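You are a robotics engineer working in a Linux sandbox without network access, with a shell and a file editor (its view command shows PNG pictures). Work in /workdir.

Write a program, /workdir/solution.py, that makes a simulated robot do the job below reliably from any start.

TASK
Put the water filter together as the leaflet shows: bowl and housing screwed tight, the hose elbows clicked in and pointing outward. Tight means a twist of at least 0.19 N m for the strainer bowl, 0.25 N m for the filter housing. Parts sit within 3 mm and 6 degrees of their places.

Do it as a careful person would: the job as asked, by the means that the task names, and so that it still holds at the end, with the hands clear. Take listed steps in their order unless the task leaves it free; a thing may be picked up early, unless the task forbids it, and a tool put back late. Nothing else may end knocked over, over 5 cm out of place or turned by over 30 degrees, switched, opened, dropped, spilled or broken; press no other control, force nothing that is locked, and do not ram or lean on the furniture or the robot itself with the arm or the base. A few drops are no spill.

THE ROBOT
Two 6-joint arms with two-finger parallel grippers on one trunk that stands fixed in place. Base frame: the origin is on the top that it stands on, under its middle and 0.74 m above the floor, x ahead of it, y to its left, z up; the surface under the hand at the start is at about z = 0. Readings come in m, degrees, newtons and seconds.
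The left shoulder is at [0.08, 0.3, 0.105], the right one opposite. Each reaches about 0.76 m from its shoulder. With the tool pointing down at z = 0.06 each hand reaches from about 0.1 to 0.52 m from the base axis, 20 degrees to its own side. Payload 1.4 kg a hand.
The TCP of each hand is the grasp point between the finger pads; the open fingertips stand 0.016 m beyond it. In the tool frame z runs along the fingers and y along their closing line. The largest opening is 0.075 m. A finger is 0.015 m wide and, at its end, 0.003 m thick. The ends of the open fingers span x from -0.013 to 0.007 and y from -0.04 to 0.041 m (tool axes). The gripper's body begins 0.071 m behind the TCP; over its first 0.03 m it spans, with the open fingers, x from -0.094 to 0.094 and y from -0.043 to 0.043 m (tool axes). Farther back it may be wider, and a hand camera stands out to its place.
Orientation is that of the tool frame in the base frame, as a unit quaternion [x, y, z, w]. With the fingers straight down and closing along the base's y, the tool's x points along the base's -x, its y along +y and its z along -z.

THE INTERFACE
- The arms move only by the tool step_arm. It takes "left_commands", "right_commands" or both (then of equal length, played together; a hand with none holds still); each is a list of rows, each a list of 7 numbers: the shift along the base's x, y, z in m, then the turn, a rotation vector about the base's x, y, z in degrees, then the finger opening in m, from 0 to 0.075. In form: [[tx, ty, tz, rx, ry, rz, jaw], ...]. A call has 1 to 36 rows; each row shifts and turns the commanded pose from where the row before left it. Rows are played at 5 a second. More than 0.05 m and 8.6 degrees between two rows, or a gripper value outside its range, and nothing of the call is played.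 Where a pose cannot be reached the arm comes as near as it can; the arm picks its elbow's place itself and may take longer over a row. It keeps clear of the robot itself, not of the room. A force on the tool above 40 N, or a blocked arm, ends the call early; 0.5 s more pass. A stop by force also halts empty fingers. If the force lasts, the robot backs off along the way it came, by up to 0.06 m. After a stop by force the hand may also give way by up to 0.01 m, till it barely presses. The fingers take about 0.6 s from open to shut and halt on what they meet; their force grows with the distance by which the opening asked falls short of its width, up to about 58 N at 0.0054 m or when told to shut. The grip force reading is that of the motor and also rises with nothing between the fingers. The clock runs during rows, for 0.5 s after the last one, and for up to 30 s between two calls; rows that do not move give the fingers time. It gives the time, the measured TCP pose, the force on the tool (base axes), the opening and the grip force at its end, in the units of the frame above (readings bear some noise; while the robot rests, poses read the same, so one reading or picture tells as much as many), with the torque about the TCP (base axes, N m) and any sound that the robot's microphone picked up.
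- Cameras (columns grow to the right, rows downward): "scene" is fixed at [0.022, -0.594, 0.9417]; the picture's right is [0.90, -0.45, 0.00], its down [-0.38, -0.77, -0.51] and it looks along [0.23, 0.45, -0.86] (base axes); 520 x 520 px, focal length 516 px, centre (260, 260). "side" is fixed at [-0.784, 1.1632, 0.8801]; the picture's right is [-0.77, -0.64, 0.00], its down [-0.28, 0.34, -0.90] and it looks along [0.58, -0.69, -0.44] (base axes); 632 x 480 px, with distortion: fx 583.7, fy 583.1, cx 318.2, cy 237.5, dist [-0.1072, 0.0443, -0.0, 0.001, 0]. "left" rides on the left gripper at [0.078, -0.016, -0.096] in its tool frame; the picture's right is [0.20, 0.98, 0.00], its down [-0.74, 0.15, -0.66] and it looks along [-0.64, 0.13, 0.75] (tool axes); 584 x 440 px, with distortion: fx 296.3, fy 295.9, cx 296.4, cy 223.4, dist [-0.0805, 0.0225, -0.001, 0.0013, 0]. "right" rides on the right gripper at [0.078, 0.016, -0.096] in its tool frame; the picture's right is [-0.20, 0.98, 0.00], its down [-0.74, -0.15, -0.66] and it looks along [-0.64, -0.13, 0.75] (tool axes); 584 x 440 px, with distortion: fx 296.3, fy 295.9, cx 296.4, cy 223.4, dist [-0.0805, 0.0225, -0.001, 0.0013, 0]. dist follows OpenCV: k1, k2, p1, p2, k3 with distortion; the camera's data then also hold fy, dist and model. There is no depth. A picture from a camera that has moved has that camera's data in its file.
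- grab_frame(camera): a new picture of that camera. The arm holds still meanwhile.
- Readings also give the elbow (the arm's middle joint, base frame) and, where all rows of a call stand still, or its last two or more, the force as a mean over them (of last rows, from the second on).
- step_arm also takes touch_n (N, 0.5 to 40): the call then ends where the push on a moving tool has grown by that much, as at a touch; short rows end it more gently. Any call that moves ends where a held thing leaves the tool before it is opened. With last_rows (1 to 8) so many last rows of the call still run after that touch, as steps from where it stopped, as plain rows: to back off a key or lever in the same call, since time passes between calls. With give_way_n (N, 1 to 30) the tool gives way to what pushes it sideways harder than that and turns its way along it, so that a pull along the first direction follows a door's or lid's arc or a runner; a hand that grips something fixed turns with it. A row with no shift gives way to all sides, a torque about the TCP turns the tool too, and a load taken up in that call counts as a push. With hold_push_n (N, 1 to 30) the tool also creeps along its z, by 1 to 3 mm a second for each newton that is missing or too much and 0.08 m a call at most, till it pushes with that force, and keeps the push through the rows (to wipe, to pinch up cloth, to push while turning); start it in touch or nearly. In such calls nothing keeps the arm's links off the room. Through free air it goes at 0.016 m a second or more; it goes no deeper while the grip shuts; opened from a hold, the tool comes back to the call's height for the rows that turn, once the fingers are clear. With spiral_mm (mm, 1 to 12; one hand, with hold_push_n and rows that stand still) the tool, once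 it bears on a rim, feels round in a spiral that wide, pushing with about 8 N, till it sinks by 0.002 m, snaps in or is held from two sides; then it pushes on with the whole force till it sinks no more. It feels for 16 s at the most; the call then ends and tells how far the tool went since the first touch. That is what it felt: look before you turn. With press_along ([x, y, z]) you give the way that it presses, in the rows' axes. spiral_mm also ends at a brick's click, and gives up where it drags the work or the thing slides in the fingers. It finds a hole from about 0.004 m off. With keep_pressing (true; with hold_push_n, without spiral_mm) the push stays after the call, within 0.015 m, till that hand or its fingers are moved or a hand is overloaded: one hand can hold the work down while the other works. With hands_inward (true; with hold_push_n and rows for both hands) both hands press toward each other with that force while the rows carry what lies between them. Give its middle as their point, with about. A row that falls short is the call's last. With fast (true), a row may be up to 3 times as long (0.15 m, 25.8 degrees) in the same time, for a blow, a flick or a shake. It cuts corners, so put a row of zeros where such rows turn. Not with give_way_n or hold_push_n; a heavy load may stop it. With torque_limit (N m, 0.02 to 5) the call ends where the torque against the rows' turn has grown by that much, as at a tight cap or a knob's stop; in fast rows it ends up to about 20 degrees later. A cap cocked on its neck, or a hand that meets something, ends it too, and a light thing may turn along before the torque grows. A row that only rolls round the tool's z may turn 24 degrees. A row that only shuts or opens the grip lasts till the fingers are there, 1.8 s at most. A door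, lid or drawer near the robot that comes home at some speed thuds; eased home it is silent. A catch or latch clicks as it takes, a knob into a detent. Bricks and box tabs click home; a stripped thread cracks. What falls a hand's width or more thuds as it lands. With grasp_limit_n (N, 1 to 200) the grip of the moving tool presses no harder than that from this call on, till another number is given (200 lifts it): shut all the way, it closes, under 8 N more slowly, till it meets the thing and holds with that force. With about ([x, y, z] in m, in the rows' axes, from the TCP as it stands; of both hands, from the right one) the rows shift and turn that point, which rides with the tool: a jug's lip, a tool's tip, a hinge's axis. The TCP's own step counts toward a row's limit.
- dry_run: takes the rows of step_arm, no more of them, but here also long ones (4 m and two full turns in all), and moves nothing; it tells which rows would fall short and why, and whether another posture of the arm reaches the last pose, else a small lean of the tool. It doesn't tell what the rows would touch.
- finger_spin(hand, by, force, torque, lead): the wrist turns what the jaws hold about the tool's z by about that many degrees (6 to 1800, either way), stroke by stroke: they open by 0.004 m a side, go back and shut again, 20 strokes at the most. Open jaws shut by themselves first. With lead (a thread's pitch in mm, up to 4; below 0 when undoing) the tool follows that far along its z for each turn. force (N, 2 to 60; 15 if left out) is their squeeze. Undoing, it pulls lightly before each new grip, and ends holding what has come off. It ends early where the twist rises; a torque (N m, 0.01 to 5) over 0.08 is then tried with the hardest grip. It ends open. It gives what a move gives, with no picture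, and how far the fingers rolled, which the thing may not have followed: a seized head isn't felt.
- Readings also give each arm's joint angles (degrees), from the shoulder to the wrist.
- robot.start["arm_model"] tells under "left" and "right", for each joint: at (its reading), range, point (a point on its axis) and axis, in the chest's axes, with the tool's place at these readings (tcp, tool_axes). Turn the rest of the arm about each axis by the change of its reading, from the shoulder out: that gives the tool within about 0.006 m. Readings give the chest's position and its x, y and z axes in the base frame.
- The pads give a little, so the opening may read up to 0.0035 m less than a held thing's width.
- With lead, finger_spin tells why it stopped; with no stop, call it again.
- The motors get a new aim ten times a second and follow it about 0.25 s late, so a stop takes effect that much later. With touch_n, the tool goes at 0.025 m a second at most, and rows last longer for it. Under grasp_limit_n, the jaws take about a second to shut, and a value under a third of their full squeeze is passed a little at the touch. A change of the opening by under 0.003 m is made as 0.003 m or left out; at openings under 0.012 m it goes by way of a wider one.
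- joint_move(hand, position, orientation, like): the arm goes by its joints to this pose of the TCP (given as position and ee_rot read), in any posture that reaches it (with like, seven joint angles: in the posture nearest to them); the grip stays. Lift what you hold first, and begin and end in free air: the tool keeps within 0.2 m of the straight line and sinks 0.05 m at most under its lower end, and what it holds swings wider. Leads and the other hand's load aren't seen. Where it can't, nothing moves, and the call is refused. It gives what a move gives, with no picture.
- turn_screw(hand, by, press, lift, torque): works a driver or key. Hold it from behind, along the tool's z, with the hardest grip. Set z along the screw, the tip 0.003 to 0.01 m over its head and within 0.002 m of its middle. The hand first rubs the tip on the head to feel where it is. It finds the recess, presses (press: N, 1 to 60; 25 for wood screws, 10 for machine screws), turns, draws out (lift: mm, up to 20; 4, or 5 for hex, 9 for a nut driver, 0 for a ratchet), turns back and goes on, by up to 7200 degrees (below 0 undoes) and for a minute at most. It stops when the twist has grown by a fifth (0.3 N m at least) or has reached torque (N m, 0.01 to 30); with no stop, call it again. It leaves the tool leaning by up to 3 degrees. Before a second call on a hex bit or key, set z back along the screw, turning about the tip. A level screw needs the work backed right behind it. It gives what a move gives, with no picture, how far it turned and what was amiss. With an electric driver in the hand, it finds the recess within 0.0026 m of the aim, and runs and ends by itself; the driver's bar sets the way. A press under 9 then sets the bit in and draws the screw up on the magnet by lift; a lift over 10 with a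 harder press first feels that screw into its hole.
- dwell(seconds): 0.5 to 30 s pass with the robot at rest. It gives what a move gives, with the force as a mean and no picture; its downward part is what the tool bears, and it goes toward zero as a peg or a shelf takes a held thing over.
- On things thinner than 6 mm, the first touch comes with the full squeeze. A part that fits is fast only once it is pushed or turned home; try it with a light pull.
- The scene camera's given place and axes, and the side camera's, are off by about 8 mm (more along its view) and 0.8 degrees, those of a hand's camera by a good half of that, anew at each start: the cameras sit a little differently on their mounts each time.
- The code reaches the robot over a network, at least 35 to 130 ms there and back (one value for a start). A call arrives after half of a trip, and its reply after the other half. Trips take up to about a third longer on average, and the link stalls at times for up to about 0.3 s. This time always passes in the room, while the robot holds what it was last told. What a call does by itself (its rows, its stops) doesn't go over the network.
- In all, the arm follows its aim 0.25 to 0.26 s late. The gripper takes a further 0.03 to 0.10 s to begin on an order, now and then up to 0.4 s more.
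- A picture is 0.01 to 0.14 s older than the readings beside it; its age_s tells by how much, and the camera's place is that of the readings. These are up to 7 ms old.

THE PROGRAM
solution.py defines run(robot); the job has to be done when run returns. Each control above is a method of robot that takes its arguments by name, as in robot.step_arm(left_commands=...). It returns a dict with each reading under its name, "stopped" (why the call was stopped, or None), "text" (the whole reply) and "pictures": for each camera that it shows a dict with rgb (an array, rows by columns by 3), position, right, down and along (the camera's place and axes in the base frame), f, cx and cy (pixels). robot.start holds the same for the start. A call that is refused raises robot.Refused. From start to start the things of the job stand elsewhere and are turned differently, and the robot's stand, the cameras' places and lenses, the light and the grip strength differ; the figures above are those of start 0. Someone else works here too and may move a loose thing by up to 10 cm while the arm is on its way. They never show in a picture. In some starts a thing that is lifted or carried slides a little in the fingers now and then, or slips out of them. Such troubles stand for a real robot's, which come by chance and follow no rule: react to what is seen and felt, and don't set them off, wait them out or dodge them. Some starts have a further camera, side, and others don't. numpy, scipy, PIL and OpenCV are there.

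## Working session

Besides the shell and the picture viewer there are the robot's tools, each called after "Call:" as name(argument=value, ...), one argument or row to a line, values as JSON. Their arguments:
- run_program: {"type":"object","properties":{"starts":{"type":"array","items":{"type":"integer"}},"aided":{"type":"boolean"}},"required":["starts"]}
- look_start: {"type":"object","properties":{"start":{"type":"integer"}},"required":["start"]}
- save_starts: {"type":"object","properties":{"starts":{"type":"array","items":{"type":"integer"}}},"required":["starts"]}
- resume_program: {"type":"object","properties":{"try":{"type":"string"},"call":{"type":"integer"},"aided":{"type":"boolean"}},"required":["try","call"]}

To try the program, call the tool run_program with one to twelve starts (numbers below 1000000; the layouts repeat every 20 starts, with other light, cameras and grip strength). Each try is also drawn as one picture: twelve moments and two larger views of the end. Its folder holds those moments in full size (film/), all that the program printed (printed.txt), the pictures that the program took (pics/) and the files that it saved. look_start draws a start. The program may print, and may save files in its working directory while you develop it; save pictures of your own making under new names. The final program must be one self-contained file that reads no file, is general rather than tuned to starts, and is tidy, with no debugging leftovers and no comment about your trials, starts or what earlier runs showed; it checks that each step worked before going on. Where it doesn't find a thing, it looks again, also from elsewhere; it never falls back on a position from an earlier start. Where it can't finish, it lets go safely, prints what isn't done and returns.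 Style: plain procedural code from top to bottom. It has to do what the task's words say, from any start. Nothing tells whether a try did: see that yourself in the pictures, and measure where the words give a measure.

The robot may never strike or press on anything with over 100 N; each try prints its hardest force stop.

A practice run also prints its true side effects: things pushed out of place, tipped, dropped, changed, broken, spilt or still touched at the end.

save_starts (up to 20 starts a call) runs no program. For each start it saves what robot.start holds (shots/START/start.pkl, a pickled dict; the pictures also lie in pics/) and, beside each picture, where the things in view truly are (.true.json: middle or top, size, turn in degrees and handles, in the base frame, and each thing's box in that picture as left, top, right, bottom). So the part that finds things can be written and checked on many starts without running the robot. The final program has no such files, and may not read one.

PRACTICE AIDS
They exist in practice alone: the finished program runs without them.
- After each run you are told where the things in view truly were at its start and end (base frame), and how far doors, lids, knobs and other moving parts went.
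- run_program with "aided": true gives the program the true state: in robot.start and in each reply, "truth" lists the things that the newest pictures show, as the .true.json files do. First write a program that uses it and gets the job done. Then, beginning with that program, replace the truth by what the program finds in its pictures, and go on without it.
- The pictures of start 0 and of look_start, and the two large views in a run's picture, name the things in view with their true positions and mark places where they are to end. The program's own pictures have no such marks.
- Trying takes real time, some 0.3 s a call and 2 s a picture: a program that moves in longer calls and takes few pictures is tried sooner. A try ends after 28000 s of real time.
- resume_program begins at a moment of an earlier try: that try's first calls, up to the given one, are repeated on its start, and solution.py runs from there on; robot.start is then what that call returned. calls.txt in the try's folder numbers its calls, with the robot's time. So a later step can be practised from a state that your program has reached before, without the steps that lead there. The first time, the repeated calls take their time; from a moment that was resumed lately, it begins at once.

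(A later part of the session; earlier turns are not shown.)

View /tmp/a.png

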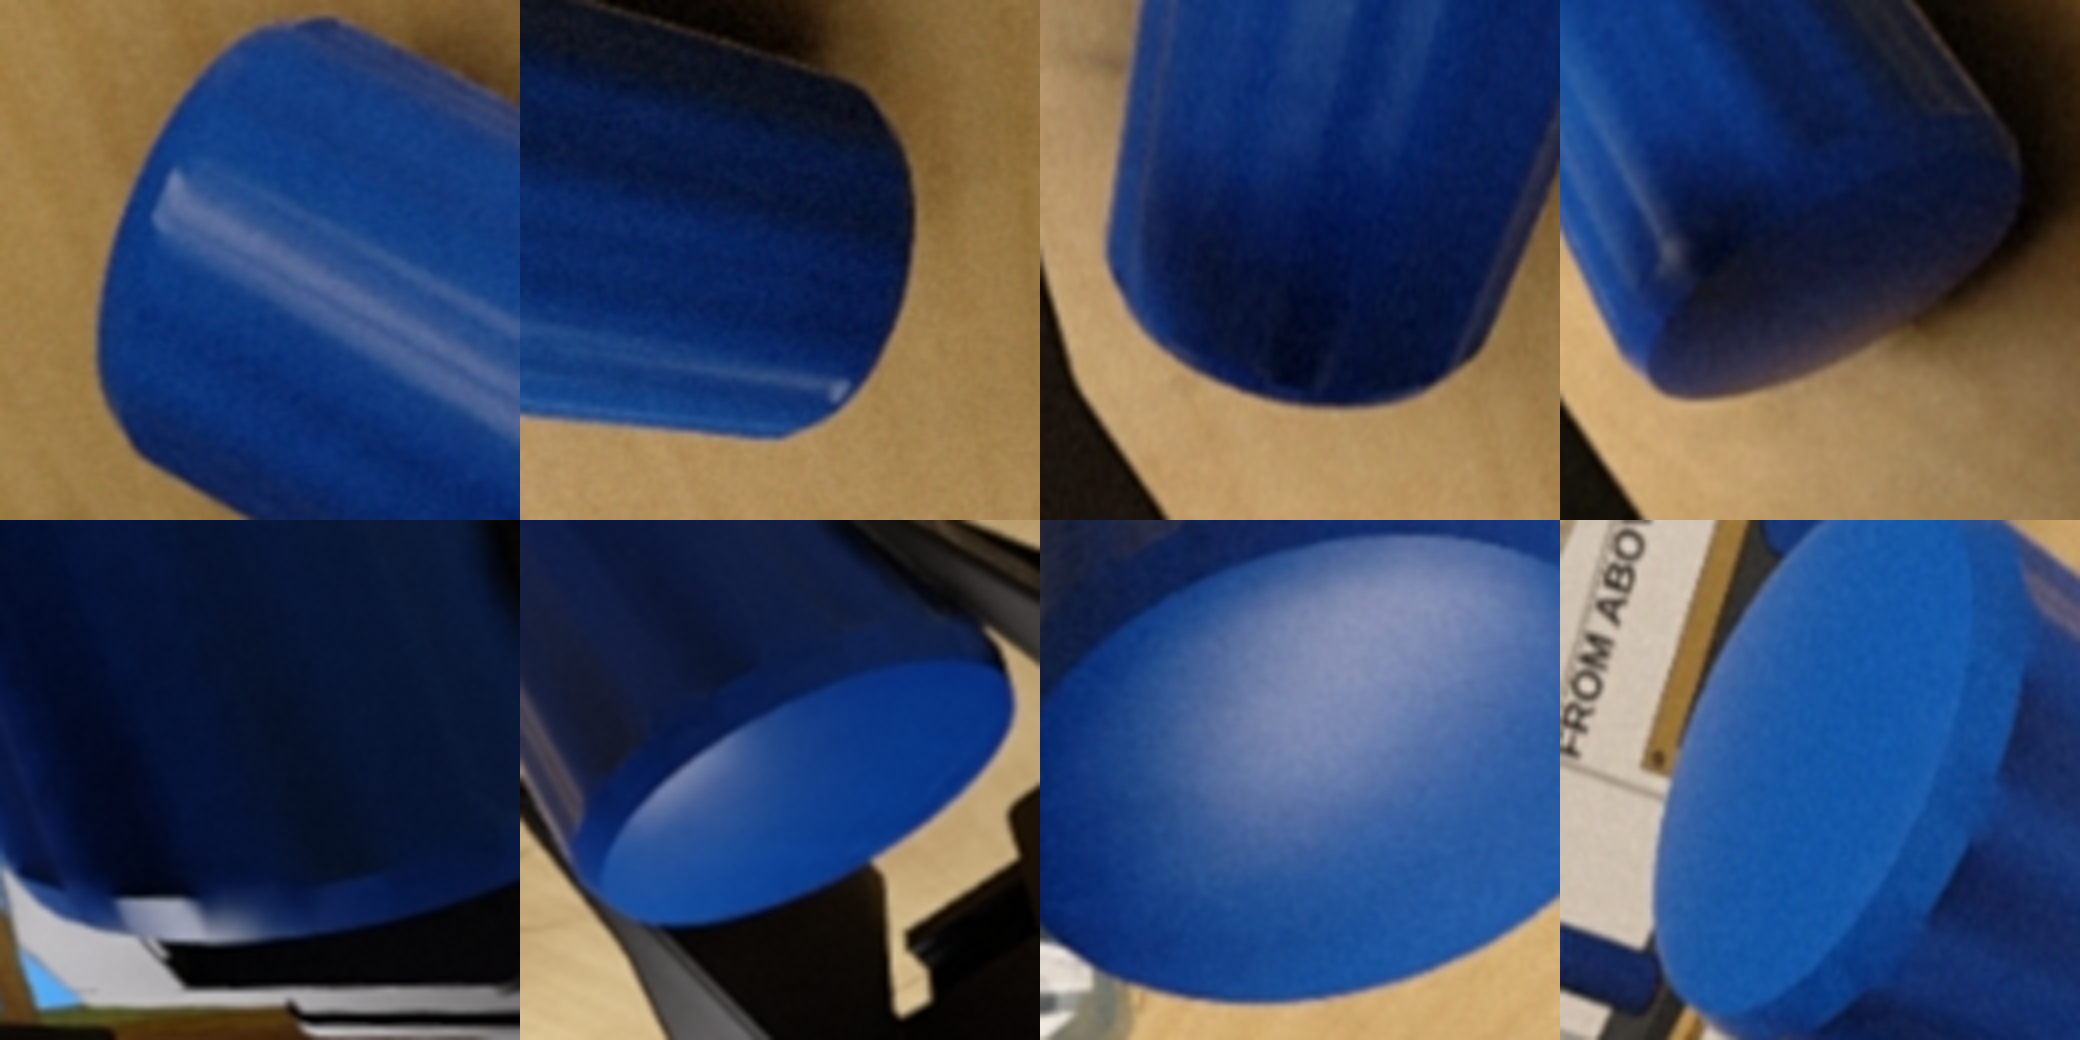

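```bash
cd /workdir/dev; ls; wc -l src/*; cat build.py; ls /workdir/runs | tail -30
```

```text
build.py
cal007.pkl
crop.py
ed.py
g_common.py
g_fing.py
g_head.py
g_head2.py
gfit.py
ground.py
head_fit.pkl
kfit.py
ld.py
load.py
mont.py
sfm1.py
sfm2.py
sfm_g.pkl
sfm_out.pkl
src
t1.py
t10.py
t11.py
t12.py
t13.py
t14.py
t15.py
t16.py
t17.py
t18.py
t19.py
t2.py
t20.py
t21.py
t22.py
t23.py
t24.py
t25.py
t26.py
t27.py
t28.py
t29.py
t3.py
t4.py
t5.py
t6.py
t7.py
t8.py
t9.py
x
   17 src/00_head.py
   87 src/10_geometry.py
   74 src/15_solids.py
   99 src/20_arm.py
  247 src/30_vision.py
   89 src/35_hand.py
  125 src/40_motion.py
  122 src/50_head.py
  111 src/55_parts.py
  127 src/58_space.py
  220 src/60_look.py
  100 src/65_survey.py
  134 src/70_grasp.py
  295 src/75_handle.py
  190 src/80_screw.py
   49 src/85_steps.py
   24 src/90_run.py
 2110 total
import glob,sys,pickle,base64,zlib
def lib(upto='89'): return ''.join(open(f).read() for f in sorted(glob.glob('/workdir/dev/src/*.py')) if f.split('/')[-1][:2]<=upto)
if __name__=='__main__':
    if len(sys.argv)>1:
        s=lib()+open('/workdir/dev/x/debug.py').read()+open('/workdir/dev/x/spies.py').read()+open('/workdir/dev/x/'+sys.argv[1]+'.py').read()
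        if len(sys.argv)>2:
            run=glob.glob(f'/workdir/runs/{sys.argv[2]}*')[0];m=[m for m in pickle.load(open(run+'/dbg.pkl','rb'))['marks'] if m[0]==sys.argv[3]][-1]
            s+='\nRESUME='+repr(base64.b85encode(zlib.compress(pickle.dumps(m))))+'\n';print('resume',run.split('/')[-1],'call',m[1])
    else: s=lib('99').rstrip()+'\n'
    compile(s,'solution.py','exec');open('/workdir/solution.py','w').write(s)
002_start0
003_start9
004_start0
005_start0
005_start20
006_start0
007_start0
007_start12
007_start2
007_start3
007_start8
008_start0
009_start1
009_start3
010_start0
010_start1
011_start0
012_start0
013_start0
014_start0
015_start0
016_start0
017_start0
018_start0
019_start0
```

```bash
cd /workdir/dev; cat src/00_head.py src/10_geometry.py src/15_solids.py src/20_arm.py
```

```text
import math

import cv2
import numpy as np
from scipy.sparse.csgraph import dijkstra
from scipy.spatial.transform import Rotation

MM = 0.001
DEG = math.pi / 180
X, Y, Z = range(3)
UP = np.array([0.0, 0.0, 1.0])

job = {}      # the robot, the pictures of the head, what is done
arms = {}     # for each hand: readings, aim, calibration, load
things = {}   # the last known pose of each thing on the bench


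# ---------------------------------------------------------------- geometry

def turned(axis, a):
    """The pose, or array of poses, turned by a about one of the axes."""
    T = np.zeros(np.shape(a) + (4, 4))
    u, v = (axis + 1) % 3, (axis + 2) % 3
    T[..., u, u] = T[..., v, v] = np.cos(a)
    T[..., v, u], T[..., u, v] = np.sin(a), -np.sin(a)
    T[..., axis, axis] = T[..., 3, 3] = 1
    return T


def rotm(v):
    return cv2.Rodrigues(np.array(v, float))[0]


def rotvec(R):
    v = 0.5 * np.array([R[2, 1] - R[1, 2], R[0, 2] - R[2, 0], R[1, 0] - R[0, 1]])
    s, c = math.sqrt(v @ v), 0.5 * (R[0, 0] + R[1, 1] + R[2, 2] - 1)
    if c < -0.99:
        return Rotation.from_matrix(R).as_rotvec()
    return v * (math.atan2(s, c) / s) if s > 1e-12 else v


def frame(R=None, p=(0, 0, 0)):
    """The pose, or array of poses, with this rotation and place."""
    R = np.eye(3) if R is None else R
    T = np.zeros(np.broadcast_shapes(R.shape[:-2], np.shape(p)[:-1]) + (4, 4))
    T[..., :3, :3], T[..., :3, 3], T[..., 3, 3] = R, p, 1
    return T


def shift(x=0.0, y=0.0, z=0.0):
    return frame(None, (x, y, z))


def inv(T):
    return np.linalg.inv(T)


def apply(T, points):
    if T.ndim > 2:
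        return np.asarray(points) @ T[..., :3, :3].swapaxes(-1, -2) + T[..., None, :3, 3]
    return np.asarray(points) @ T[:3, :3].T + T[:3, 3]


def small(x):
    """The pose of a shift x[:3] and a rotation vector x[3:]."""
    return frame(rotm(x[3:6]), x[:3])


def difference(A, B):
    """Shift and rotation vector from pose A to pose B, in A's axes."""
    D = inv(A) @ B
    return np.r_[D[:3, 3], rotvec(D[:3, :3])]


def norm(v):
    return np.linalg.norm(v, axis=-1)


def unit(v):
    v = np.asarray(v, float)
    return v / np.maximum(norm(v), 1e-12)[..., None]


def angle(u, v):
    return math.acos(np.clip(unit(u) @ unit(v), -1, 1))


def wrap(a):
    return (a + math.pi) % (2 * math.pi) - math.pi


def axes(z, x):
    """The rotation with this z axis whose x axis is nearest to x."""
    z = unit(z)
    y = unit(np.cross(z, x) + 1e-7 * np.cross(z, [0.8, 0.48, 0.36]))
    return np.stack(np.broadcast_arrays(np.cross(y, z), y, z), -1)


def between(A, B, k):
    """The pose a fraction k of the straight way from A to B."""
    turn = rotm(k * rotvec(B[:3, :3] @ A[:3, :3].T))
    return frame(turn @ A[:3, :3], A[:3, 3] + k * (B[:3, 3] - A[:3, 3]))


# ---------------------------------------------------------------- solids
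# A solid is (is it round?, pose, half sizes): a box, or a cylinder along its z.

def tube(radius, low, high, x=0.0, y=0.0):
    return True, shift(x, y, (low + high) / 2), np.array([radius, radius, (high - low) / 2])


def rod(start, end, radius):
    start, end = np.array(start, float), np.array(end, float)
    return True, frame(axes(end - start, UP), (start + end) / 2), np.array([radius, radius, norm(end - start) / 2])


def box(low, high):
    low, high = np.array(low, float), np.array(high, float)
    return False, frame(None, (low + high) / 2), (high - low) / 2


def placed(T, solids):
    return [(is_round, T @ pose, half) for is_round, pose, half in solids]


def hidden(points, eye, solids, pad=0.0):
    """Which points lie behind or in one of the solids, seen from the eye (or eyes)."""
    result = np.zeros(np.broadcast_shapes(np.shape(points), np.shape(eye))[:-1], bool)
    for is_round, pose, half in solids:
        back, half = inv(pose), half + pad
        p = apply(back, points)
        d = apply(back, eye) - p + 1e-12
        a, b = (-half - p) / d, (half - p) / d
        enter, leave = np.minimum(a, b), np.maximum(a, b)
        if is_round:
            A, B = (d[..., :2] ** 2).sum(-1), (p[..., :2] * d[..., :2]).sum(-1)
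            root = np.sqrt(np.maximum(B * B - A * ((p[..., :2] ** 2).sum(-1) - half[0] ** 2), 0))
            enter[..., 0], leave[..., 0] = (-B - root) / A, (-B + root) / A
        result |= np.maximum(enter.max(-1), 0) < np.minimum(leave.min(-1), 1)
    return result


def outside(points, is_round, half):
    """How far points, given in a solid's axes, are outside of it."""
    d = abs(points) - half
    d[..., 0] = np.where(is_round, np.hypot(points[..., 0], points[..., 1]) - half[..., 0], d[..., 0])
    d[..., 1] = np.where(is_round, -1, d[..., 1])
    return norm(np.maximum(d, 0)) + np.minimum(d.max(-1), 0)


def skin(solids, spacing):
    """Points all over the solids' surfaces."""
    points = []
    for is_round, pose, half in solids:
        counts = np.ceil(2 * half / spacing).astype(int) + 1 + 2 * is_round * np.array([1, 1, 0])
        grid = np.stack(np.meshgrid(*(np.linspace(-1, 1, n) for n in counts)), -1).reshape(-1, 3)
        grid = grid[abs(grid).max(1) > 0.999]
        if is_round:
            grid[:, :2] = unit(grid[:, :2]) * abs(grid[:, :2]).max(1)[:, None]
        points.append(apply(pose, grid * half))
    return np.vstack(points)


def nearness(poses, points, solids, cap=0.04):
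    """For each pose of a cloud of points, its distance from the solids, up to cap."""
    is_round, backs, halves = (np.array(x) for x in zip(*[(r, inv(pose), half) for r, pose, half in solids]))
    middle = (points.max(0) + points.min(0)) / 2
    centres = np.einsum("sij,nj->nsi", backs[:, :3], poses @ np.r_[middle, 1])
    near = np.argwhere(outside(centres, is_round, halves) - norm(points - middle).max() < cap)
    result = np.full(len(poses), cap)
    for k in range(0, len(near), 2000):
        n, s = near[k:k + 2000].T
        T = (backs[s] @ poses[n]).astype(np.float32)
        local = points.astype(np.float32) @ T[:, :3, :3].transpose(0, 2, 1) + T[:, None, :3, 3]
        np.minimum.at(result, n, outside(local, is_round[s, None], halves[s, None].astype(np.float32)).min(1))
    return result


# ---------------------------------------------------------------- the arms
# Joints: base yaw, shoulder, elbow, wrist pitch, wrist yaw, roll; all zero
# with the upper arm upright and the tool pointing down.

SIDE = {"left": 1, "right": -1}
OTHER = {"left": "right", "right": "left"}
LOW = np.radians([-140, -85, -66, -178, -75, -118])
HIGH = np.radians([140, 115, 85, -2, 75, 118])
JOINT_AXIS = (Z, Y, Y, Y, X, Z)
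LINK = np.array([[0, 0, 0], [0.02, 0, 0.105], [0, 0, 0.264], [0.245, 0, 0.06], [0, 0, -0.074], [0, 0, 0]])
FLANGE = frame(np.diag([-1.0, 1, -1]), (-0.044, 0, -0.1663))
OPEN = 0.075

# What the readings don't tell: the base's pose, the joints' zero, their sag
# under weight, their play, and the camera's place on the hand.
BASE, ZERO, SAG, PLAY, MOUNT = (slice(k, k + 6) for k in range(0, 30, 6))
ERROR_USUAL = np.r_[0, 0, -2 * MM, np.radians([0, -0.7, 0, 0, 0.4, 0, 0, 0, 0]),
                    np.radians([0, 0.03, 0.04, 0.28, 0.7, 0, -0.11, 0, 0, 0, -0.01, -0.03]), np.zeros(6)]
ERROR_SPREAD = np.r_[[2.5 * MM] * 3, np.radians([0.4, 0.6, 0.5, 1, 1, 1, 2.2, 2.5, 3]),
                     np.radians([1e-3, 0.03, 0.06, 0.2, 0.4, 1e-3, 0.04, 0.02, 0.02, 0.02, 0.04, 0.04]),
                     [4.5 * MM] * 3, [0.45 * DEG] * 3]


def base_of(hand):
    return shift(0.06, 0.3 * SIDE[hand], 0)


def links(base, q):
    """The frames of the six joints and the tool, for any array of joint angles."""
    q = np.asarray(q, float)
    T, frames = base, []
    for j, axis in enumerate(JOINT_AXIS):
        step = turned(axis, q[..., j])
        step[..., :3, 3] = LINK[j]
        T = T @ step
        frames.append(T)
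    return frames + [T @ FLANGE]


def solve_joints(base, tool):
    """Joint angles for any array of tool poses; NaN where out of reach."""
    T = inv(base) @ tool @ inv(FLANGE)
    x, y, z = T[..., 0, 3], T[..., 1, 3], T[..., 2, 3]
    yaw = np.arctan2(y, x)
    c, s = np.cos(yaw)[..., None], np.sin(yaw)[..., None]
    out, across = c * T[..., 0, :3] + s * T[..., 1, :3], c * T[..., 1, :3] - s * T[..., 0, :3]
    pitch = np.arctan2(out[..., 2], T[..., 2, 2])
    u = np.hypot(x, y) - LINK[1, 0] - LINK[4, 2] * np.sin(pitch)
    v = z - LINK[1, 2] - LINK[4, 2] * np.cos(pitch)
    upper, fore = LINK[2, 2], norm(LINK[3])
    cosine = (u * u + v * v - upper ** 2 - fore ** 2) / (2 * upper * fore)
    bend = np.arccos(np.where(abs(cosine) < 1, cosine, np.nan))
    shoulder = np.arctan2(u, v) - np.arctan2(fore * np.sin(bend), upper + fore * cosine)
    elbow = bend - math.atan2(LINK[3, 0], LINK[3, 2])
    return np.stack([yaw, shoulder, elbow, pitch - shoulder - elbow, -np.arcsin(np.clip(across[..., 2], -1, 1)),
                     np.arctan2(across[..., 0], across[..., 1])], -1)


def joint_margin(q):
    """How far the nearest joint is from its end; negative beyond it or out of reach."""
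    return np.nan_to_num(np.minimum(q - LOW, HIGH - q), nan=-1.0).min(-1)


def weight_torques(q):
    """Roughly what the arm's own weight asks of each joint, in N m."""
    upper, fore, pitch = q[..., 1], q[..., 1] + q[..., 2], q[..., 1] + q[..., 2] + q[..., 3]
    wrist = -np.sin(pitch) * (1.1 + 0.62 * np.cos(q[..., 4]))
    elbow = wrist + 5.3 * np.cos(fore) + 1.5 * np.sin(fore)
    none = np.zeros_like(pitch)
    return np.stack([none, elbow + 8.4 * np.sin(upper) - 6, elbow - 6, wrist,
                     -0.62 * np.cos(pitch) * np.sin(q[..., 4]), none], -1)


def true_links(hand, q, drift, error):
    """The true frames of an arm whose motors read q and last moved the way of drift."""
    return links(base_of(hand) @ small(error[BASE]),
                 q + error[ZERO] + error[SAG] * weight_torques(q) + error[PLAY] * drift)


def joints_for(hand, tool, drift=0.0):
    """The motor readings at which the tool truly has this pose."""
    error = arms[hand]["error"]
    q = solve_joints(base_of(hand) @ small(error[BASE]), tool) - error[ZERO]
    return q - error[SAG] * weight_torques(q) - error[PLAY] * drift


def tool_at(hand, q):
    return true_links(hand, q, 0.0, arms[hand]["error"])[-1]


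def tool_now(hand):
    arm = arms[hand]
    return true_links(hand, arm["q"], arm["drift"], arm["error"])[-1]


def mount_of(hand):
    return arms[hand]["mount"] @ small(arms[hand]["error"][MOUNT])
```

```bash
cd /workdir/dev; cat src/30_vision.py src/35_hand.py src/40_motion.py
```

```text
# ---------------------------------------------------------------- pictures and edges
# An outline is an array with a row for each point on a thing's visible edges:
# place, direction of the edge, outward direction, and the mix of log colours
# that is greater inside than outside.

GREEN, RED, BLUE = (-1, 1, 0), (1, -1, 0), (-0.7, -0.3, 1)
WHITE, GREY, WOODY = (0, 0, 1), (-1, 0, 1), (1, 0, -1)
LIGHT, DARK = (0.33, 0.33, 0.33), (-0.33, -0.33, -0.33)
LENS_LIMIT = 2.2


def pixels(view, points):
    """Where points, given in the camera's axes, fall in the picture."""
    k1, k2, p1, p2 = view["dist"][:4]
    z = np.maximum(points[..., 2], 1e-3)
    x, y = points[..., 0] / z, points[..., 1] / z
    r2 = np.minimum(x * x + y * y, LENS_LIMIT)
    k = 1 + k1 * r2 + k2 * r2 * r2
    return np.stack([view["f"] * (x * k + 2 * p1 * x * y + p2 * (r2 + 2 * x * x)) + view["cx"],
                     view["fy"] * (y * k + p1 * (r2 + 2 * y * y) + 2 * p2 * x * y) + view["cy"]], -1)


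def rays(view, uv):
    """Directions, in the camera's axes, in which these pixels look."""
    K = np.array([[view["f"], 0, view["cx"]], [0, view["fy"], view["cy"]], [0, 0, 1]])
    flat = cv2.undistortPoints(np.array(uv, float).reshape(-1, 1, 2), K, view["dist"])[:, 0]
    return unit(np.c_[flat, np.ones(len(flat))])


def on_level(view, uv, height):
    """Where these pixels meet the level of that height."""
    camera = camera_of(view)
    way = rays(view, uv) @ camera[:3, :3].T
    return camera[:3, 3] + way * ((height - camera[2, 3]) / np.minimum(way[:, 2], -0.02))[:, None]


def camera_of(view, error=None):
    hand = view["hand"]
    error = arms[hand]["error"] if error is None else error
    return true_links(hand, view["q"], view["drift"], error)[-1] @ arms[hand]["mount"] @ small(error[MOUNT])


def lookup(image, uv, beyond):
    """The image's values at these pixels."""
    u, v = np.clip(np.rint(np.moveaxis(uv, -1, 0)), -1, 1e4).astype(int)
    height, width = image.shape[:2]
    inside = (u >= 0) & (u < width) & (v >= 0) & (v < height)
    values = image[np.clip(v, 0, height - 1), np.clip(u, 0, width - 1)]
    values[~inside] = beyond
    return values


def colours(view):
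    """Log brightness, and log redness and blueness against the bench's wood."""
    if "colours" not in view:
        logs = np.log(cv2.GaussianBlur(view["rgb"].astype(np.float32), (0, 0), 0.9) + 8)
        maps = np.dstack([logs[..., 1], logs[..., 0] - logs[..., 1], logs[..., 2] - logs[..., 1]])
        sample = maps[::6, ::6][~view["mask"][::6, ::6]]
        woody = (sample[:, 1] > 0) & (sample[:, 1] < 0.5) & (sample[:, 2] < -0.25) & (sample[:, 2] > -1)
        if woody.sum() > 150:
            arms[view["hand"]]["wood"] = np.median(sample[woody], 0)
        view["colours"] = maps - arms[view["hand"]].get("wood", np.array([4.9, 0.22, -0.52], np.float32))
    return np.moveaxis(view["colours"], -1, 0)


def blobs(mask, least):
    """The connected patches of a mask, as arrays of pixels, largest first."""
    count, labels, stats, _ = cv2.connectedComponentsWithStats(mask.astype(np.uint8))
    found = []
    for k in sorted(range(1, count), key=lambda k: -stats[k, 4]):
        x, y, w, h, area = stats[k]
        if area >= least:
            found.append(np.argwhere(labels[y:y + h, x:x + w] == k)[:, ::-1] + [x, y])
    return found


def edge_rows(places, along, outward, tone):
    rows = np.empty((len(places), 12))
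    rows[:, 0:3], rows[:, 3:6], rows[:, 6:9], rows[:, 9:12] = places, along, outward, tone
    return rows


def circle(x, y, z, radius, tone, count=32):
    a = np.arange(count) * 2 * math.pi / count
    out = np.c_[np.cos(a), np.sin(a), np.zeros(count)]
    return edge_rows(out * radius + [x, y, z], np.cross(UP, out), out, tone)


def segment(start, end, outward, tone, count):
    start, end = np.array(start, float), np.array(end, float)
    return edge_rows(start + (end - start) * ((np.arange(count) + 0.5) / count)[:, None], unit(end - start), outward, tone)


def facing(rows, eye):
    """Above zero where an edge's outward direction is toward the eye."""
    return (unit(eye - rows[:, :3]) * rows[:, 6:9]).sum(1)


def flanks(x, y, low, high, radius, tone, eye, count=8):
    """The two lines that bound an upright cylinder."""
    away = math.hypot(eye[0] - x, eye[1] - y)
    if away < 1.5 * radius or away < 0.15 * abs(eye[2] - high):
        return np.zeros((0, 12))
    lines = []
    for side in (-1, 1):
        a = math.atan2(eye[1] - y, eye[0] - x) + side * math.acos(radius / away)
        out = np.array([math.cos(a), math.sin(a), 0])
        lines.append(segment(out * radius + [x, y, low], out * radius + [x, y, high], out, tone, count))
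    return np.vstack(lines)


def lathe(profile, tone, eye, spacing=0.003):
    """The silhouette of a convex round thing. profile lists radius and height from its
    bottom to its top; an end is left out where the radius is given as negative."""
    profile = np.array(profile, float)
    radii, heights = abs(profile[:, 0]), profile[:, 1]
    faces = np.vstack([[0, -1], unit(np.c_[np.diff(heights), -np.diff(radii)]), [0, 1]])
    rows = []
    for k, (radius, z) in enumerate(zip(radii, heights)):
        if profile[k, 0] > 0:
            ring = circle(0, 0, z, radius, tone, int(np.clip(2 * math.pi * radius / spacing, 20, 56)))
            sight = eye - ring[:, :3]
            below, above = (ring[:, 6:9] * out + UP * up for out, up in faces[k:k + 2])
            ring[:, 6:9] = unit(below + above)
            rows.append(ring[(sight * below).sum(1) * (sight * above).sum(1) < 0])
        if k and z - heights[k - 1] > 0.006:
            rows.append(flanks(0, 0, heights[k - 1], z, (radius + radii[k - 1]) / 2, tone, eye,
                               int(np.clip((z - heights[k - 1]) / spacing, 5, 20))))
    return np.vstack(rows)


def box_outline(solid, tone, eye, spacing):
    """The silhouette of a box."""
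    _, pose, half = solid
    eye, rows, axis = apply(inv(pose), eye), [], np.eye(3)
    for k in range(3):
        for a in (axis[k - 1], -axis[k - 1]):
            for b in (axis[k - 2], -axis[k - 2]):
                middle, along = (a + b) * half, axis[k] * half * 0.94
                if ((eye - middle) @ a) * ((eye - middle) @ b) < 0 and half[k] > spacing:
                    rows.append(segment(middle - along, middle + along, unit(a + b), tone, int(2 * half[k] / spacing)))
    return moved(pose, np.vstack(rows + [np.zeros((0, 12))]))


def toward(rows, eye, least=0.15):
    """The edges on the side that is turned to the eye."""
    return rows[facing(rows, eye) > least]


def unhidden(rows, eye, solids):
    return rows[~hidden(rows[:, :3], eye, solids, MM)]


def moved(T, rows):
    return np.c_[apply(T, rows[:, :3]), rows[:, 3:6] @ T[:3, :3].T, rows[:, 6:9] @ T[:3, :3].T, rows[:, 9:]]


def seek_edges(rgb, uv, normal, tone, reach):
    """How far along each normal the edge lies, in pixels, and how strong it is.
    White in the shade may be darker than what is behind it."""
    steps = np.arange(-reach - 3, reach + 3.01, 0.5)
    grid = uv[:, None] + steps[None, :, None] * normal[:, None]
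    beside = (normal[:, ::-1] * [0.8, -0.8])[:, None]
    profile = sum(cv2.remap(rgb, (grid + k * beside).astype(np.float32), None, cv2.INTER_LINEAR,
                            borderMode=cv2.BORDER_REPLICATE).astype(np.float32) for k in (-1, 0, 1)) / 3
    change = np.log((profile[:, 4:-8] + 12) / (profile[:, 8:-4] + 12))
    drop = np.einsum("nsc,nc->ns", change, tone)
    drop = np.where((tone == WHITE).all(1)[:, None], np.maximum(drop, 0.45 * norm(change)), drop)
    best = np.argmax(drop * np.exp(-0.5 * (steps[6:-6] / (reach + 1)) ** 2), 1)
    row = np.arange(len(best))
    window = profile[row[:, None], best[:, None] + np.arange(1, 12)]
    inside, outside = window[:, :2].mean(1), window[:, -2:].mean(1)
    contrast = inside - outside
    share = np.einsum("nsc,nc->ns", window[:, 2:-2] - outside[:, None], contrast) / ((contrast ** 2).sum(1)[:, None] + 1e-6)
    return steps[best + 6] + 0.5 * (np.clip(share, -0.2, 1.2).sum(1) - 3.5), drop[row, best]


def project_edges(view, seen, rows):
    """The pixels of edges, their outward normals there, and how far they move along
    these as the thing shifts along its axes."""
    points = apply(seen, rows[:, :3])
    uv = pixels(view, points)
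    slope = np.stack([pixels(view, points + 1e-6 * seen[:3, k]) - uv for k in range(3)], -1) / 1e-6
    normal = unit(np.einsum("nik,nk->ni", slope, rows[:, 3:6]))[:, ::-1] * [1, -1]
    pull = np.einsum("ni,nik->nk", normal, slope)
    sign = np.where((pull * rows[:, 6:9]).sum(1) < 0, -1, 1)[:, None]
    return uv, normal * sign, pull * sign


def match_edges(view, seen, outline, reach, screens=()):
    """Compares a thing's outline with the picture. seen is its pose in the camera's
    axes, screens are solids in those axes that may hide it. Returns the edges' offsets,
    their change with the pose, their normals, whether each was found, and their tones."""
    rows = outline(inv(seen)[:3, 3])
    points = apply(seen, rows[:, :3])
    keep = (points[:, 2] > 0.03) & ~lookup(view["mask"], pixels(view, points), True)
    keep[keep] = ~hidden(points[keep], np.zeros(3), screens, MM)
    rows = rows[keep]
    uv, normal, pull = project_edges(view, seen, rows)
    offset, strength = seek_edges(view["rgb"], uv, normal, rows[:, 9:], reach) if len(rows) else (np.zeros(0),) * 2
    return offset, np.c_[pull, np.cross(rows[:, :3], pull)], normal, strength > 0.07, rows[:, 9:]


def fit_pose(pose, prior, outline, sights, reaches=(8, 5, 3, 2), tolerance=0.9):
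    """Moves a thing from pose until its outline lies on the edges in all sights (view,
    camera pose, screens, how many pixels that camera may be off). prior is the information
    matrix that ties it to where it began. Blur may widen or narrow all edges of one tone.
    Returns the pose, the edges' information, the share of edges that fit, and their number."""
    start, edge_noise, blur = pose, 0.8, 0.3
    backs = [inv(sight[1]) for sight in sights]
    screens = [in_the_way(placed(back, sight[2]), apply(back @ pose, outline(inv(back @ pose)[:3, 3])[:, :3]))
               for back, sight in zip(backs, sights)]
    slid = np.zeros((len(sights), 2))
    for reach in reaches:
        found = [match_edges(dict(view, cx=view["cx"] + du, cy=view["cy"] + dv), back @ pose, outline, reach, solids)
                 for (view, *_), (du, dv), back, solids in zip(sights, slid, backs, screens)]
        offset, slope, normal, good, tones = (np.concatenate(x) for x in zip(*found))
        which = np.repeat(np.eye(len(sights)), [len(x[0]) for x in found], 0)
        kinds = tones @ [1, 3.1, 9.7]
        slope = np.c_[slope, which * normal[:, :1], which * normal[:, 1:], kinds[:, None] == np.unique(kinds)]
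        slack = np.r_[np.ones(6), [sight[3] + 1e-3 for sight in sights] * 2, [blur] * len(np.unique(kinds))]
        ties, drawn = np.diag(1 / slack ** 2), np.zeros(len(slack))
        ties[:6, :6], drawn[:6 + slid.size] = prior, np.r_[difference(start, pose), slid.T.ravel()]
        step = 0 * drawn
        for scale in (1.0, 0.5, 0.3, 0.2, 0.2):
            width = scale * reach * tolerance + 0.1
            weight = good / (1 + ((offset - slope @ step) / width) ** 2) ** 2 / edge_noise ** 2
            info = slope.T @ (slope * weight[:, None]) + ties
            step = np.linalg.solve(info, slope.T @ (weight * offset) - ties @ drawn)
        pose, slid = pose @ small(step), slid + step[6:6 + slid.size].reshape(2, -1).T
    fits = int((good & (abs(offset - slope @ step) < tolerance)).sum())
    return pose, np.linalg.inv(np.linalg.inv(info)[:6, :6]) - prior, fits / max(len(offset), 1), fits


def in_the_way(solids, points):
    """Those of the solids, in a camera's axes, that hide or nearly hide some of the points."""
    return [solid for solid in solids if hidden(points[::3], np.zeros(3), [solid], 0.015).any()]


def spread(place, turn, pose=np.eye(4)):
    """An information matrix for a thing from standard deviations along and about the
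    axes of a frame in which it has this pose."""
    R = pose[:3, :3]
    J = np.block([[R, np.cross(np.eye(3), pose[:3, 3]) @ R], [np.zeros((3, 3)), R]])
    return J.T @ np.diag(1 / np.r_[np.broadcast_to(place, 3), np.broadcast_to(turn, 3)] ** 2) @ J


# ---------------------------------------------------------------- the robot's shape

# Sections through a finger: z, its back and front x, its inner and outer y from the pad.
FINGER = np.array([[16, -4, 5.5, 0, 2], [6, -13, 7, 0, 3.3], [-12, -30, 7.5, 0.8, 6], [-37, -53, 7.5, 1.8, 17],
                   [-50, -93, 8, 2.5, 25], [-71, -94, 8, 2.5, 26]]) * MM
GRIPPER = [box((-0.094, -0.043, -0.09), (0.008, 0.043, -0.071)), box((-0.094, -0.035, -0.104), (-0.012, 0.035, -0.09))]
LIMBS = {1: [rod((0, 0, 0), (0, 0, 0.264), 0.03), rod((0, -0.04, 0), (0, 0.04, 0), 0.036)],
         2: [rod((0.03, 0, 0.06), (0.245, 0, 0.06), 0.03), rod((0, -0.04, 0), (0, 0.04, 0), 0.036),
             rod((0, 0, 0), (0.05, 0, 0.06), 0.04)],
         3: [rod((0, -0.038, 0), (0, 0.038, 0), 0.032), rod((0.03, 0, -0.068), (0.093, 0, -0.068), 0.035)],
         4: [tube(0.031, -0.07, 0.035)]}
LIMB_POINTS = {k: skin(solids, 0.02) for k, solids in LIMBS.items()}
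UPPER_ARM_POINTS = LIMB_POINTS[1][LIMB_POINTS[1][:, 2] > 0.08]
GRIPPER_POINTS = skin(GRIPPER, 0.015)
PEDESTAL = [tube(0.045, 0, 0.085), box((-0.036, -0.1, -0.02), (0.036, 0.1, 0.012))]
MAST = [tube(0.058, 0, 0.075, 0.005), rod((0.005, 0, 0.05), (-0.17, 0, 0.62), 0.032)]


def finger_corners(side, gap):
    """The four corners of each section of one finger, in the tool's axes."""
    return np.array([[[x, side * (gap / 2 + y), z] for x in (back, front) for y in (inner, outer)]
                     for z, back, front, inner, outer in FINGER])


def finger_skin():
    """Points all over a shut finger, closest together at its tip."""
    points = []
    for z in np.array([16, 12, 6, 0, -6, -12, -20, -28, -37, -43, -50, -60, -71]) * MM:
        back, front, inner, outer = (np.interp(-z, -FINGER[:, 0], FINGER[:, k]) for k in range(1, 5))
        for x in np.linspace(back, front, int((front - back) / (0.006 if z > -0.015 else 0.011)) + 2):
            points += [[x, y, z] for y in (inner, outer)]
    return np.array(points)


FINGER_POINTS = finger_skin()


def finger_points(side, gap):
    return (FINGER_POINTS + [0, gap / 2, 0]) * [1, side, 1]


def camera_solids(hand):
    y = -0.017 * SIDE[hand]
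    return [box((0.07, y - 0.015, -0.125), (0.1, y + 0.015, -0.091)), rod((-0.015, y / 3, -0.117), (0.08, y, -0.113), 0.007)]


def hand_corners(hand, gap):
    return np.vstack([finger_corners(side, gap).reshape(-1, 3) for side in (-1, 1)] + [skin(camera_solids(hand)[:1], 1)])


def hand_solids(hand, gap):
    """The gripper with its fingers and camera, roughly, in the tool's axes."""
    solids = GRIPPER + camera_solids(hand)
    for side in (-1, 1):
        corners = finger_corners(side, gap)
        solids += [box(corners[k:k + 2].min((0, 1)), corners[k:k + 2].max((0, 1))) for k in range(len(corners) - 1)]
    return solids


def limb_solids(hand):
    arm = arms[hand]
    frames = true_links(hand, arm["q"], arm["drift"], arm["error"])
    return [solid for k in LIMBS for solid in placed(frames[k], LIMBS[k])]


def arm_solids(hand):
    return limb_solids(hand) + placed(tool_now(hand), hand_solids(hand, arms[hand]["gap"]))


def fixed_solids():
    return MAST + [solid for hand in arms for solid in placed(base_of(hand), PEDESTAL)]


def hand_mask(view, margin=4):
    """The pixels that the camera's own hand covers, and the picture's rim."""
    mask = np.zeros(view["border"].shape, np.uint8)
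    back = inv(mount_of(view["hand"]))
    pieces = []
    for side in (-1, 1):
        corners = finger_corners(side, view["gap"])
        pieces += [corners[k:k + 2].reshape(-1, 3) for k in range(len(corners) - 1)]
    half = max(view["gap"] / 2 + 0.027, 0.05)
    for y in np.linspace(-half, half, 5)[:-1]:
        pieces.append(np.array([[x, y + dy, z] for x in (-0.094, 0.006) for dy in (0, half / 2) for z in (-0.069, -0.1)]))
    for piece in pieces:
        cv2.fillConvexPoly(mask, cv2.convexHull(np.rint(pixels(view, apply(back, piece))).astype(np.int32)), 1)
    return (cv2.dilate(mask, cv2.getStructuringElement(cv2.MORPH_ELLIPSE, (2 * margin + 1,) * 2)) > 0) | view["border"]


# ---------------------------------------------------------------- talking to the robot

def take_readings(reply):
    for hand, arm in arms.items():
        s, j = SIDE[hand], reply[hand + "_joint angles"]
        q = np.radians([-s * j[0], j[1], j[3] - 90, j[4] - 90, s * (j[5] - 90), s * j[6]])
        read = frame(links(base_of(hand), q)[-1][:3, :3], reply[hand + "_position"])
        refined = solve_joints(base_of(hand), read)
        arm["q"] = refined if np.all(abs(refined - q) < DEG) else q
        arm["gap"] = reply[hand + "_finger_gap"]
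        arm["force"] = np.array(reply.get(hand + "_mean force", reply[hand + "_force"]))
        arm["torque"] = np.array(reply[hand + "_ft_torque"])
    return reply


def set_up(robot):
    job.clear()
    things.clear()
    job.update(robot=robot, sightings=[], done=[], unknown=0.1, level=0.0, random=np.random.default_rng(0))
    for hand in SIDE:
        arms[hand] = dict(drift=np.zeros(6), error=ERROR_USUAL, jaw=OPEN, load=None)
    take_readings(robot.start)
    for hand, arm in arms.items():
        picture = robot.start["pictures"][hand]
        camera = frame(axes(picture["along"], picture["right"]), picture["position"])
        arm["mount"] = inv(links(base_of(hand), arm["q"])[-1]) @ camera
        arm["aim"] = arm["q"]
        arm["lens"] = lens_of(picture)


def lens_of(picture):
    border = np.ones(picture["rgb"].shape[:2], bool)
    border[4:-4, 4:-4] = False
    return dict(f=picture["f"], fy=picture.get("fy", picture["f"]), cx=picture["cx"], cy=picture["cy"],
                dist=np.array(picture.get("dist", np.zeros(5)), float), border=border)


def snap(hand):
    """A new view from this hand's camera."""
    arm = arms[hand]
    picture = job["robot"].grab_frame(camera=hand)["pictures"][hand]
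    view = dict(arm["lens"], rgb=np.ascontiguousarray(picture["rgb"][..., :3], np.uint8), hand=hand,
                q=arm["q"], drift=arm["drift"], gap=arm["gap"],
                robot=fixed_solids() + limb_solids(hand) + arm_solids(OTHER[hand]))
    view["mask"] = hand_mask(view)
    return view


def rows_for(hand, path):
    poses = links(base_of(hand), np.array([arms[hand]["aim"], *path]))[-1]
    return [[*map(float, B[:3, 3] - A[:3, 3]), *map(float, np.degrees(rotvec(B[:3, :3] @ A[:3, :3].T))),
             float(arms[hand]["jaw"])] for A, B in zip(poses, poses[1:])]


def play(hand, path, rest=2, **options):
    """Sends the arm through these joint angles. Returns the last reply; its "cut"
    tells whether the move ended early."""
    arm = arms[hand]
    path = list(path) + [path[-1]] * rest
    while True:
        part, path = path[:36], path[36:]
        reply = take_readings(job["robot"].step_arm(**{hand + "_commands": rows_for(hand, part)}, **options))
        reply["cut"] = bool(reply["stopped"]) or "out of reach" in reply["text"]
        for q in [arm["q"]] if reply["cut"] else part:
            arm["drift"] = np.clip(arm["drift"] + (q - arm["aim"]) / (0.4 * DEG), -1, 1)
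            arm["aim"] = q
        if reply["cut"] or not path:
            return reply


def mend_aim(hand):
    """In free air the joints trail their aim by their friction only: any more is a shift of the robot's own aim."""
    arm = arms[hand]
    arm["aim"] = arm["q"] + np.clip(arm["aim"] - arm["q"], -0.4 * DEG, 0.4 * DEG)


def joint_line(hand, start, goal, step=0.03, turn=7 * DEG):
    """Rows of joint angles from start to goal that ease in and out."""
    count = 1
    while True:
        k = np.linspace(0, 1, count + 1)
        path = start + (goal - start) * (0.5 * k + 0.25 * (1 - np.cos(math.pi * k)))[:, None]
        poses = links(base_of(hand), path)[-1]
        cosines = (np.einsum("nij,nij->n", poses[1:, :3, :3], poses[:-1, :3, :3]) - 1) / 2
        over = max(norm(np.diff(poses[:, :3, 3], axis=0)).max() / step, math.acos(min(cosines.min(), 1)) / turn)
        if over <= 1:
            return list(path[1:])
        count = max(count + 1, int(count * over))


def glide(hand, goal, step=0.015, **options):
    """Moves the tool straight to this pose, as far as the arm reaches."""
    arm, start = arms[hand], tool_now(hand)
    way = difference(start, goal)
    count = int(max(norm(way[:3]) / step, norm(way[3:]) / (5 * DEG))) + 1
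    q = joints_for(hand, np.array([between(start, goal, k / count) for k in range(count + 1)]))
    path = q[1:] - q[0] + arm["aim"]
    reachable = np.logical_and.accumulate(joint_margin(path) > 0)
    reply = play(hand, list(path[reachable]) or [arm["aim"]], **options)
    reply["cut"] |= not reachable.all()
    return reply


def settle(hand, goal, point=(0, 0, 0), tolerance=0.5 * MM):
    """Nudges the aim until the soft joints have brought this point of the tool to
    where the goal has it. Returns how far it is still off."""
    arm = arms[hand]
    for attempt in range(9):
        now = tool_now(hand)
        off = norm(apply(now, point) - apply(goal, point)) + 0.03 * norm(difference(now, goal)[3:])
        missing = joints_for(hand, goal, arm["drift"]) - arm["q"]
        if off < tolerance or attempt == 8 or norm(arm["force"]) > 6 or joint_margin(arm["aim"] + missing) < 0:
            if off < 0.003:
                mend_aim(hand)
            return off
        drift, q = arm["drift"], arm["q"]
        play(hand, joint_line(hand, arm["aim"], arm["aim"] + missing), rest=1)
        arm["drift"] = np.clip(drift + (arm["q"] - q) / (0.11 * DEG), -1, 1)


def set_jaw(hand, gap, **options):
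    arms[hand]["jaw"] = min(max(gap, 0.0), OPEN)
    return play(hand, [arms[hand]["aim"]], rest=3, **options)
```

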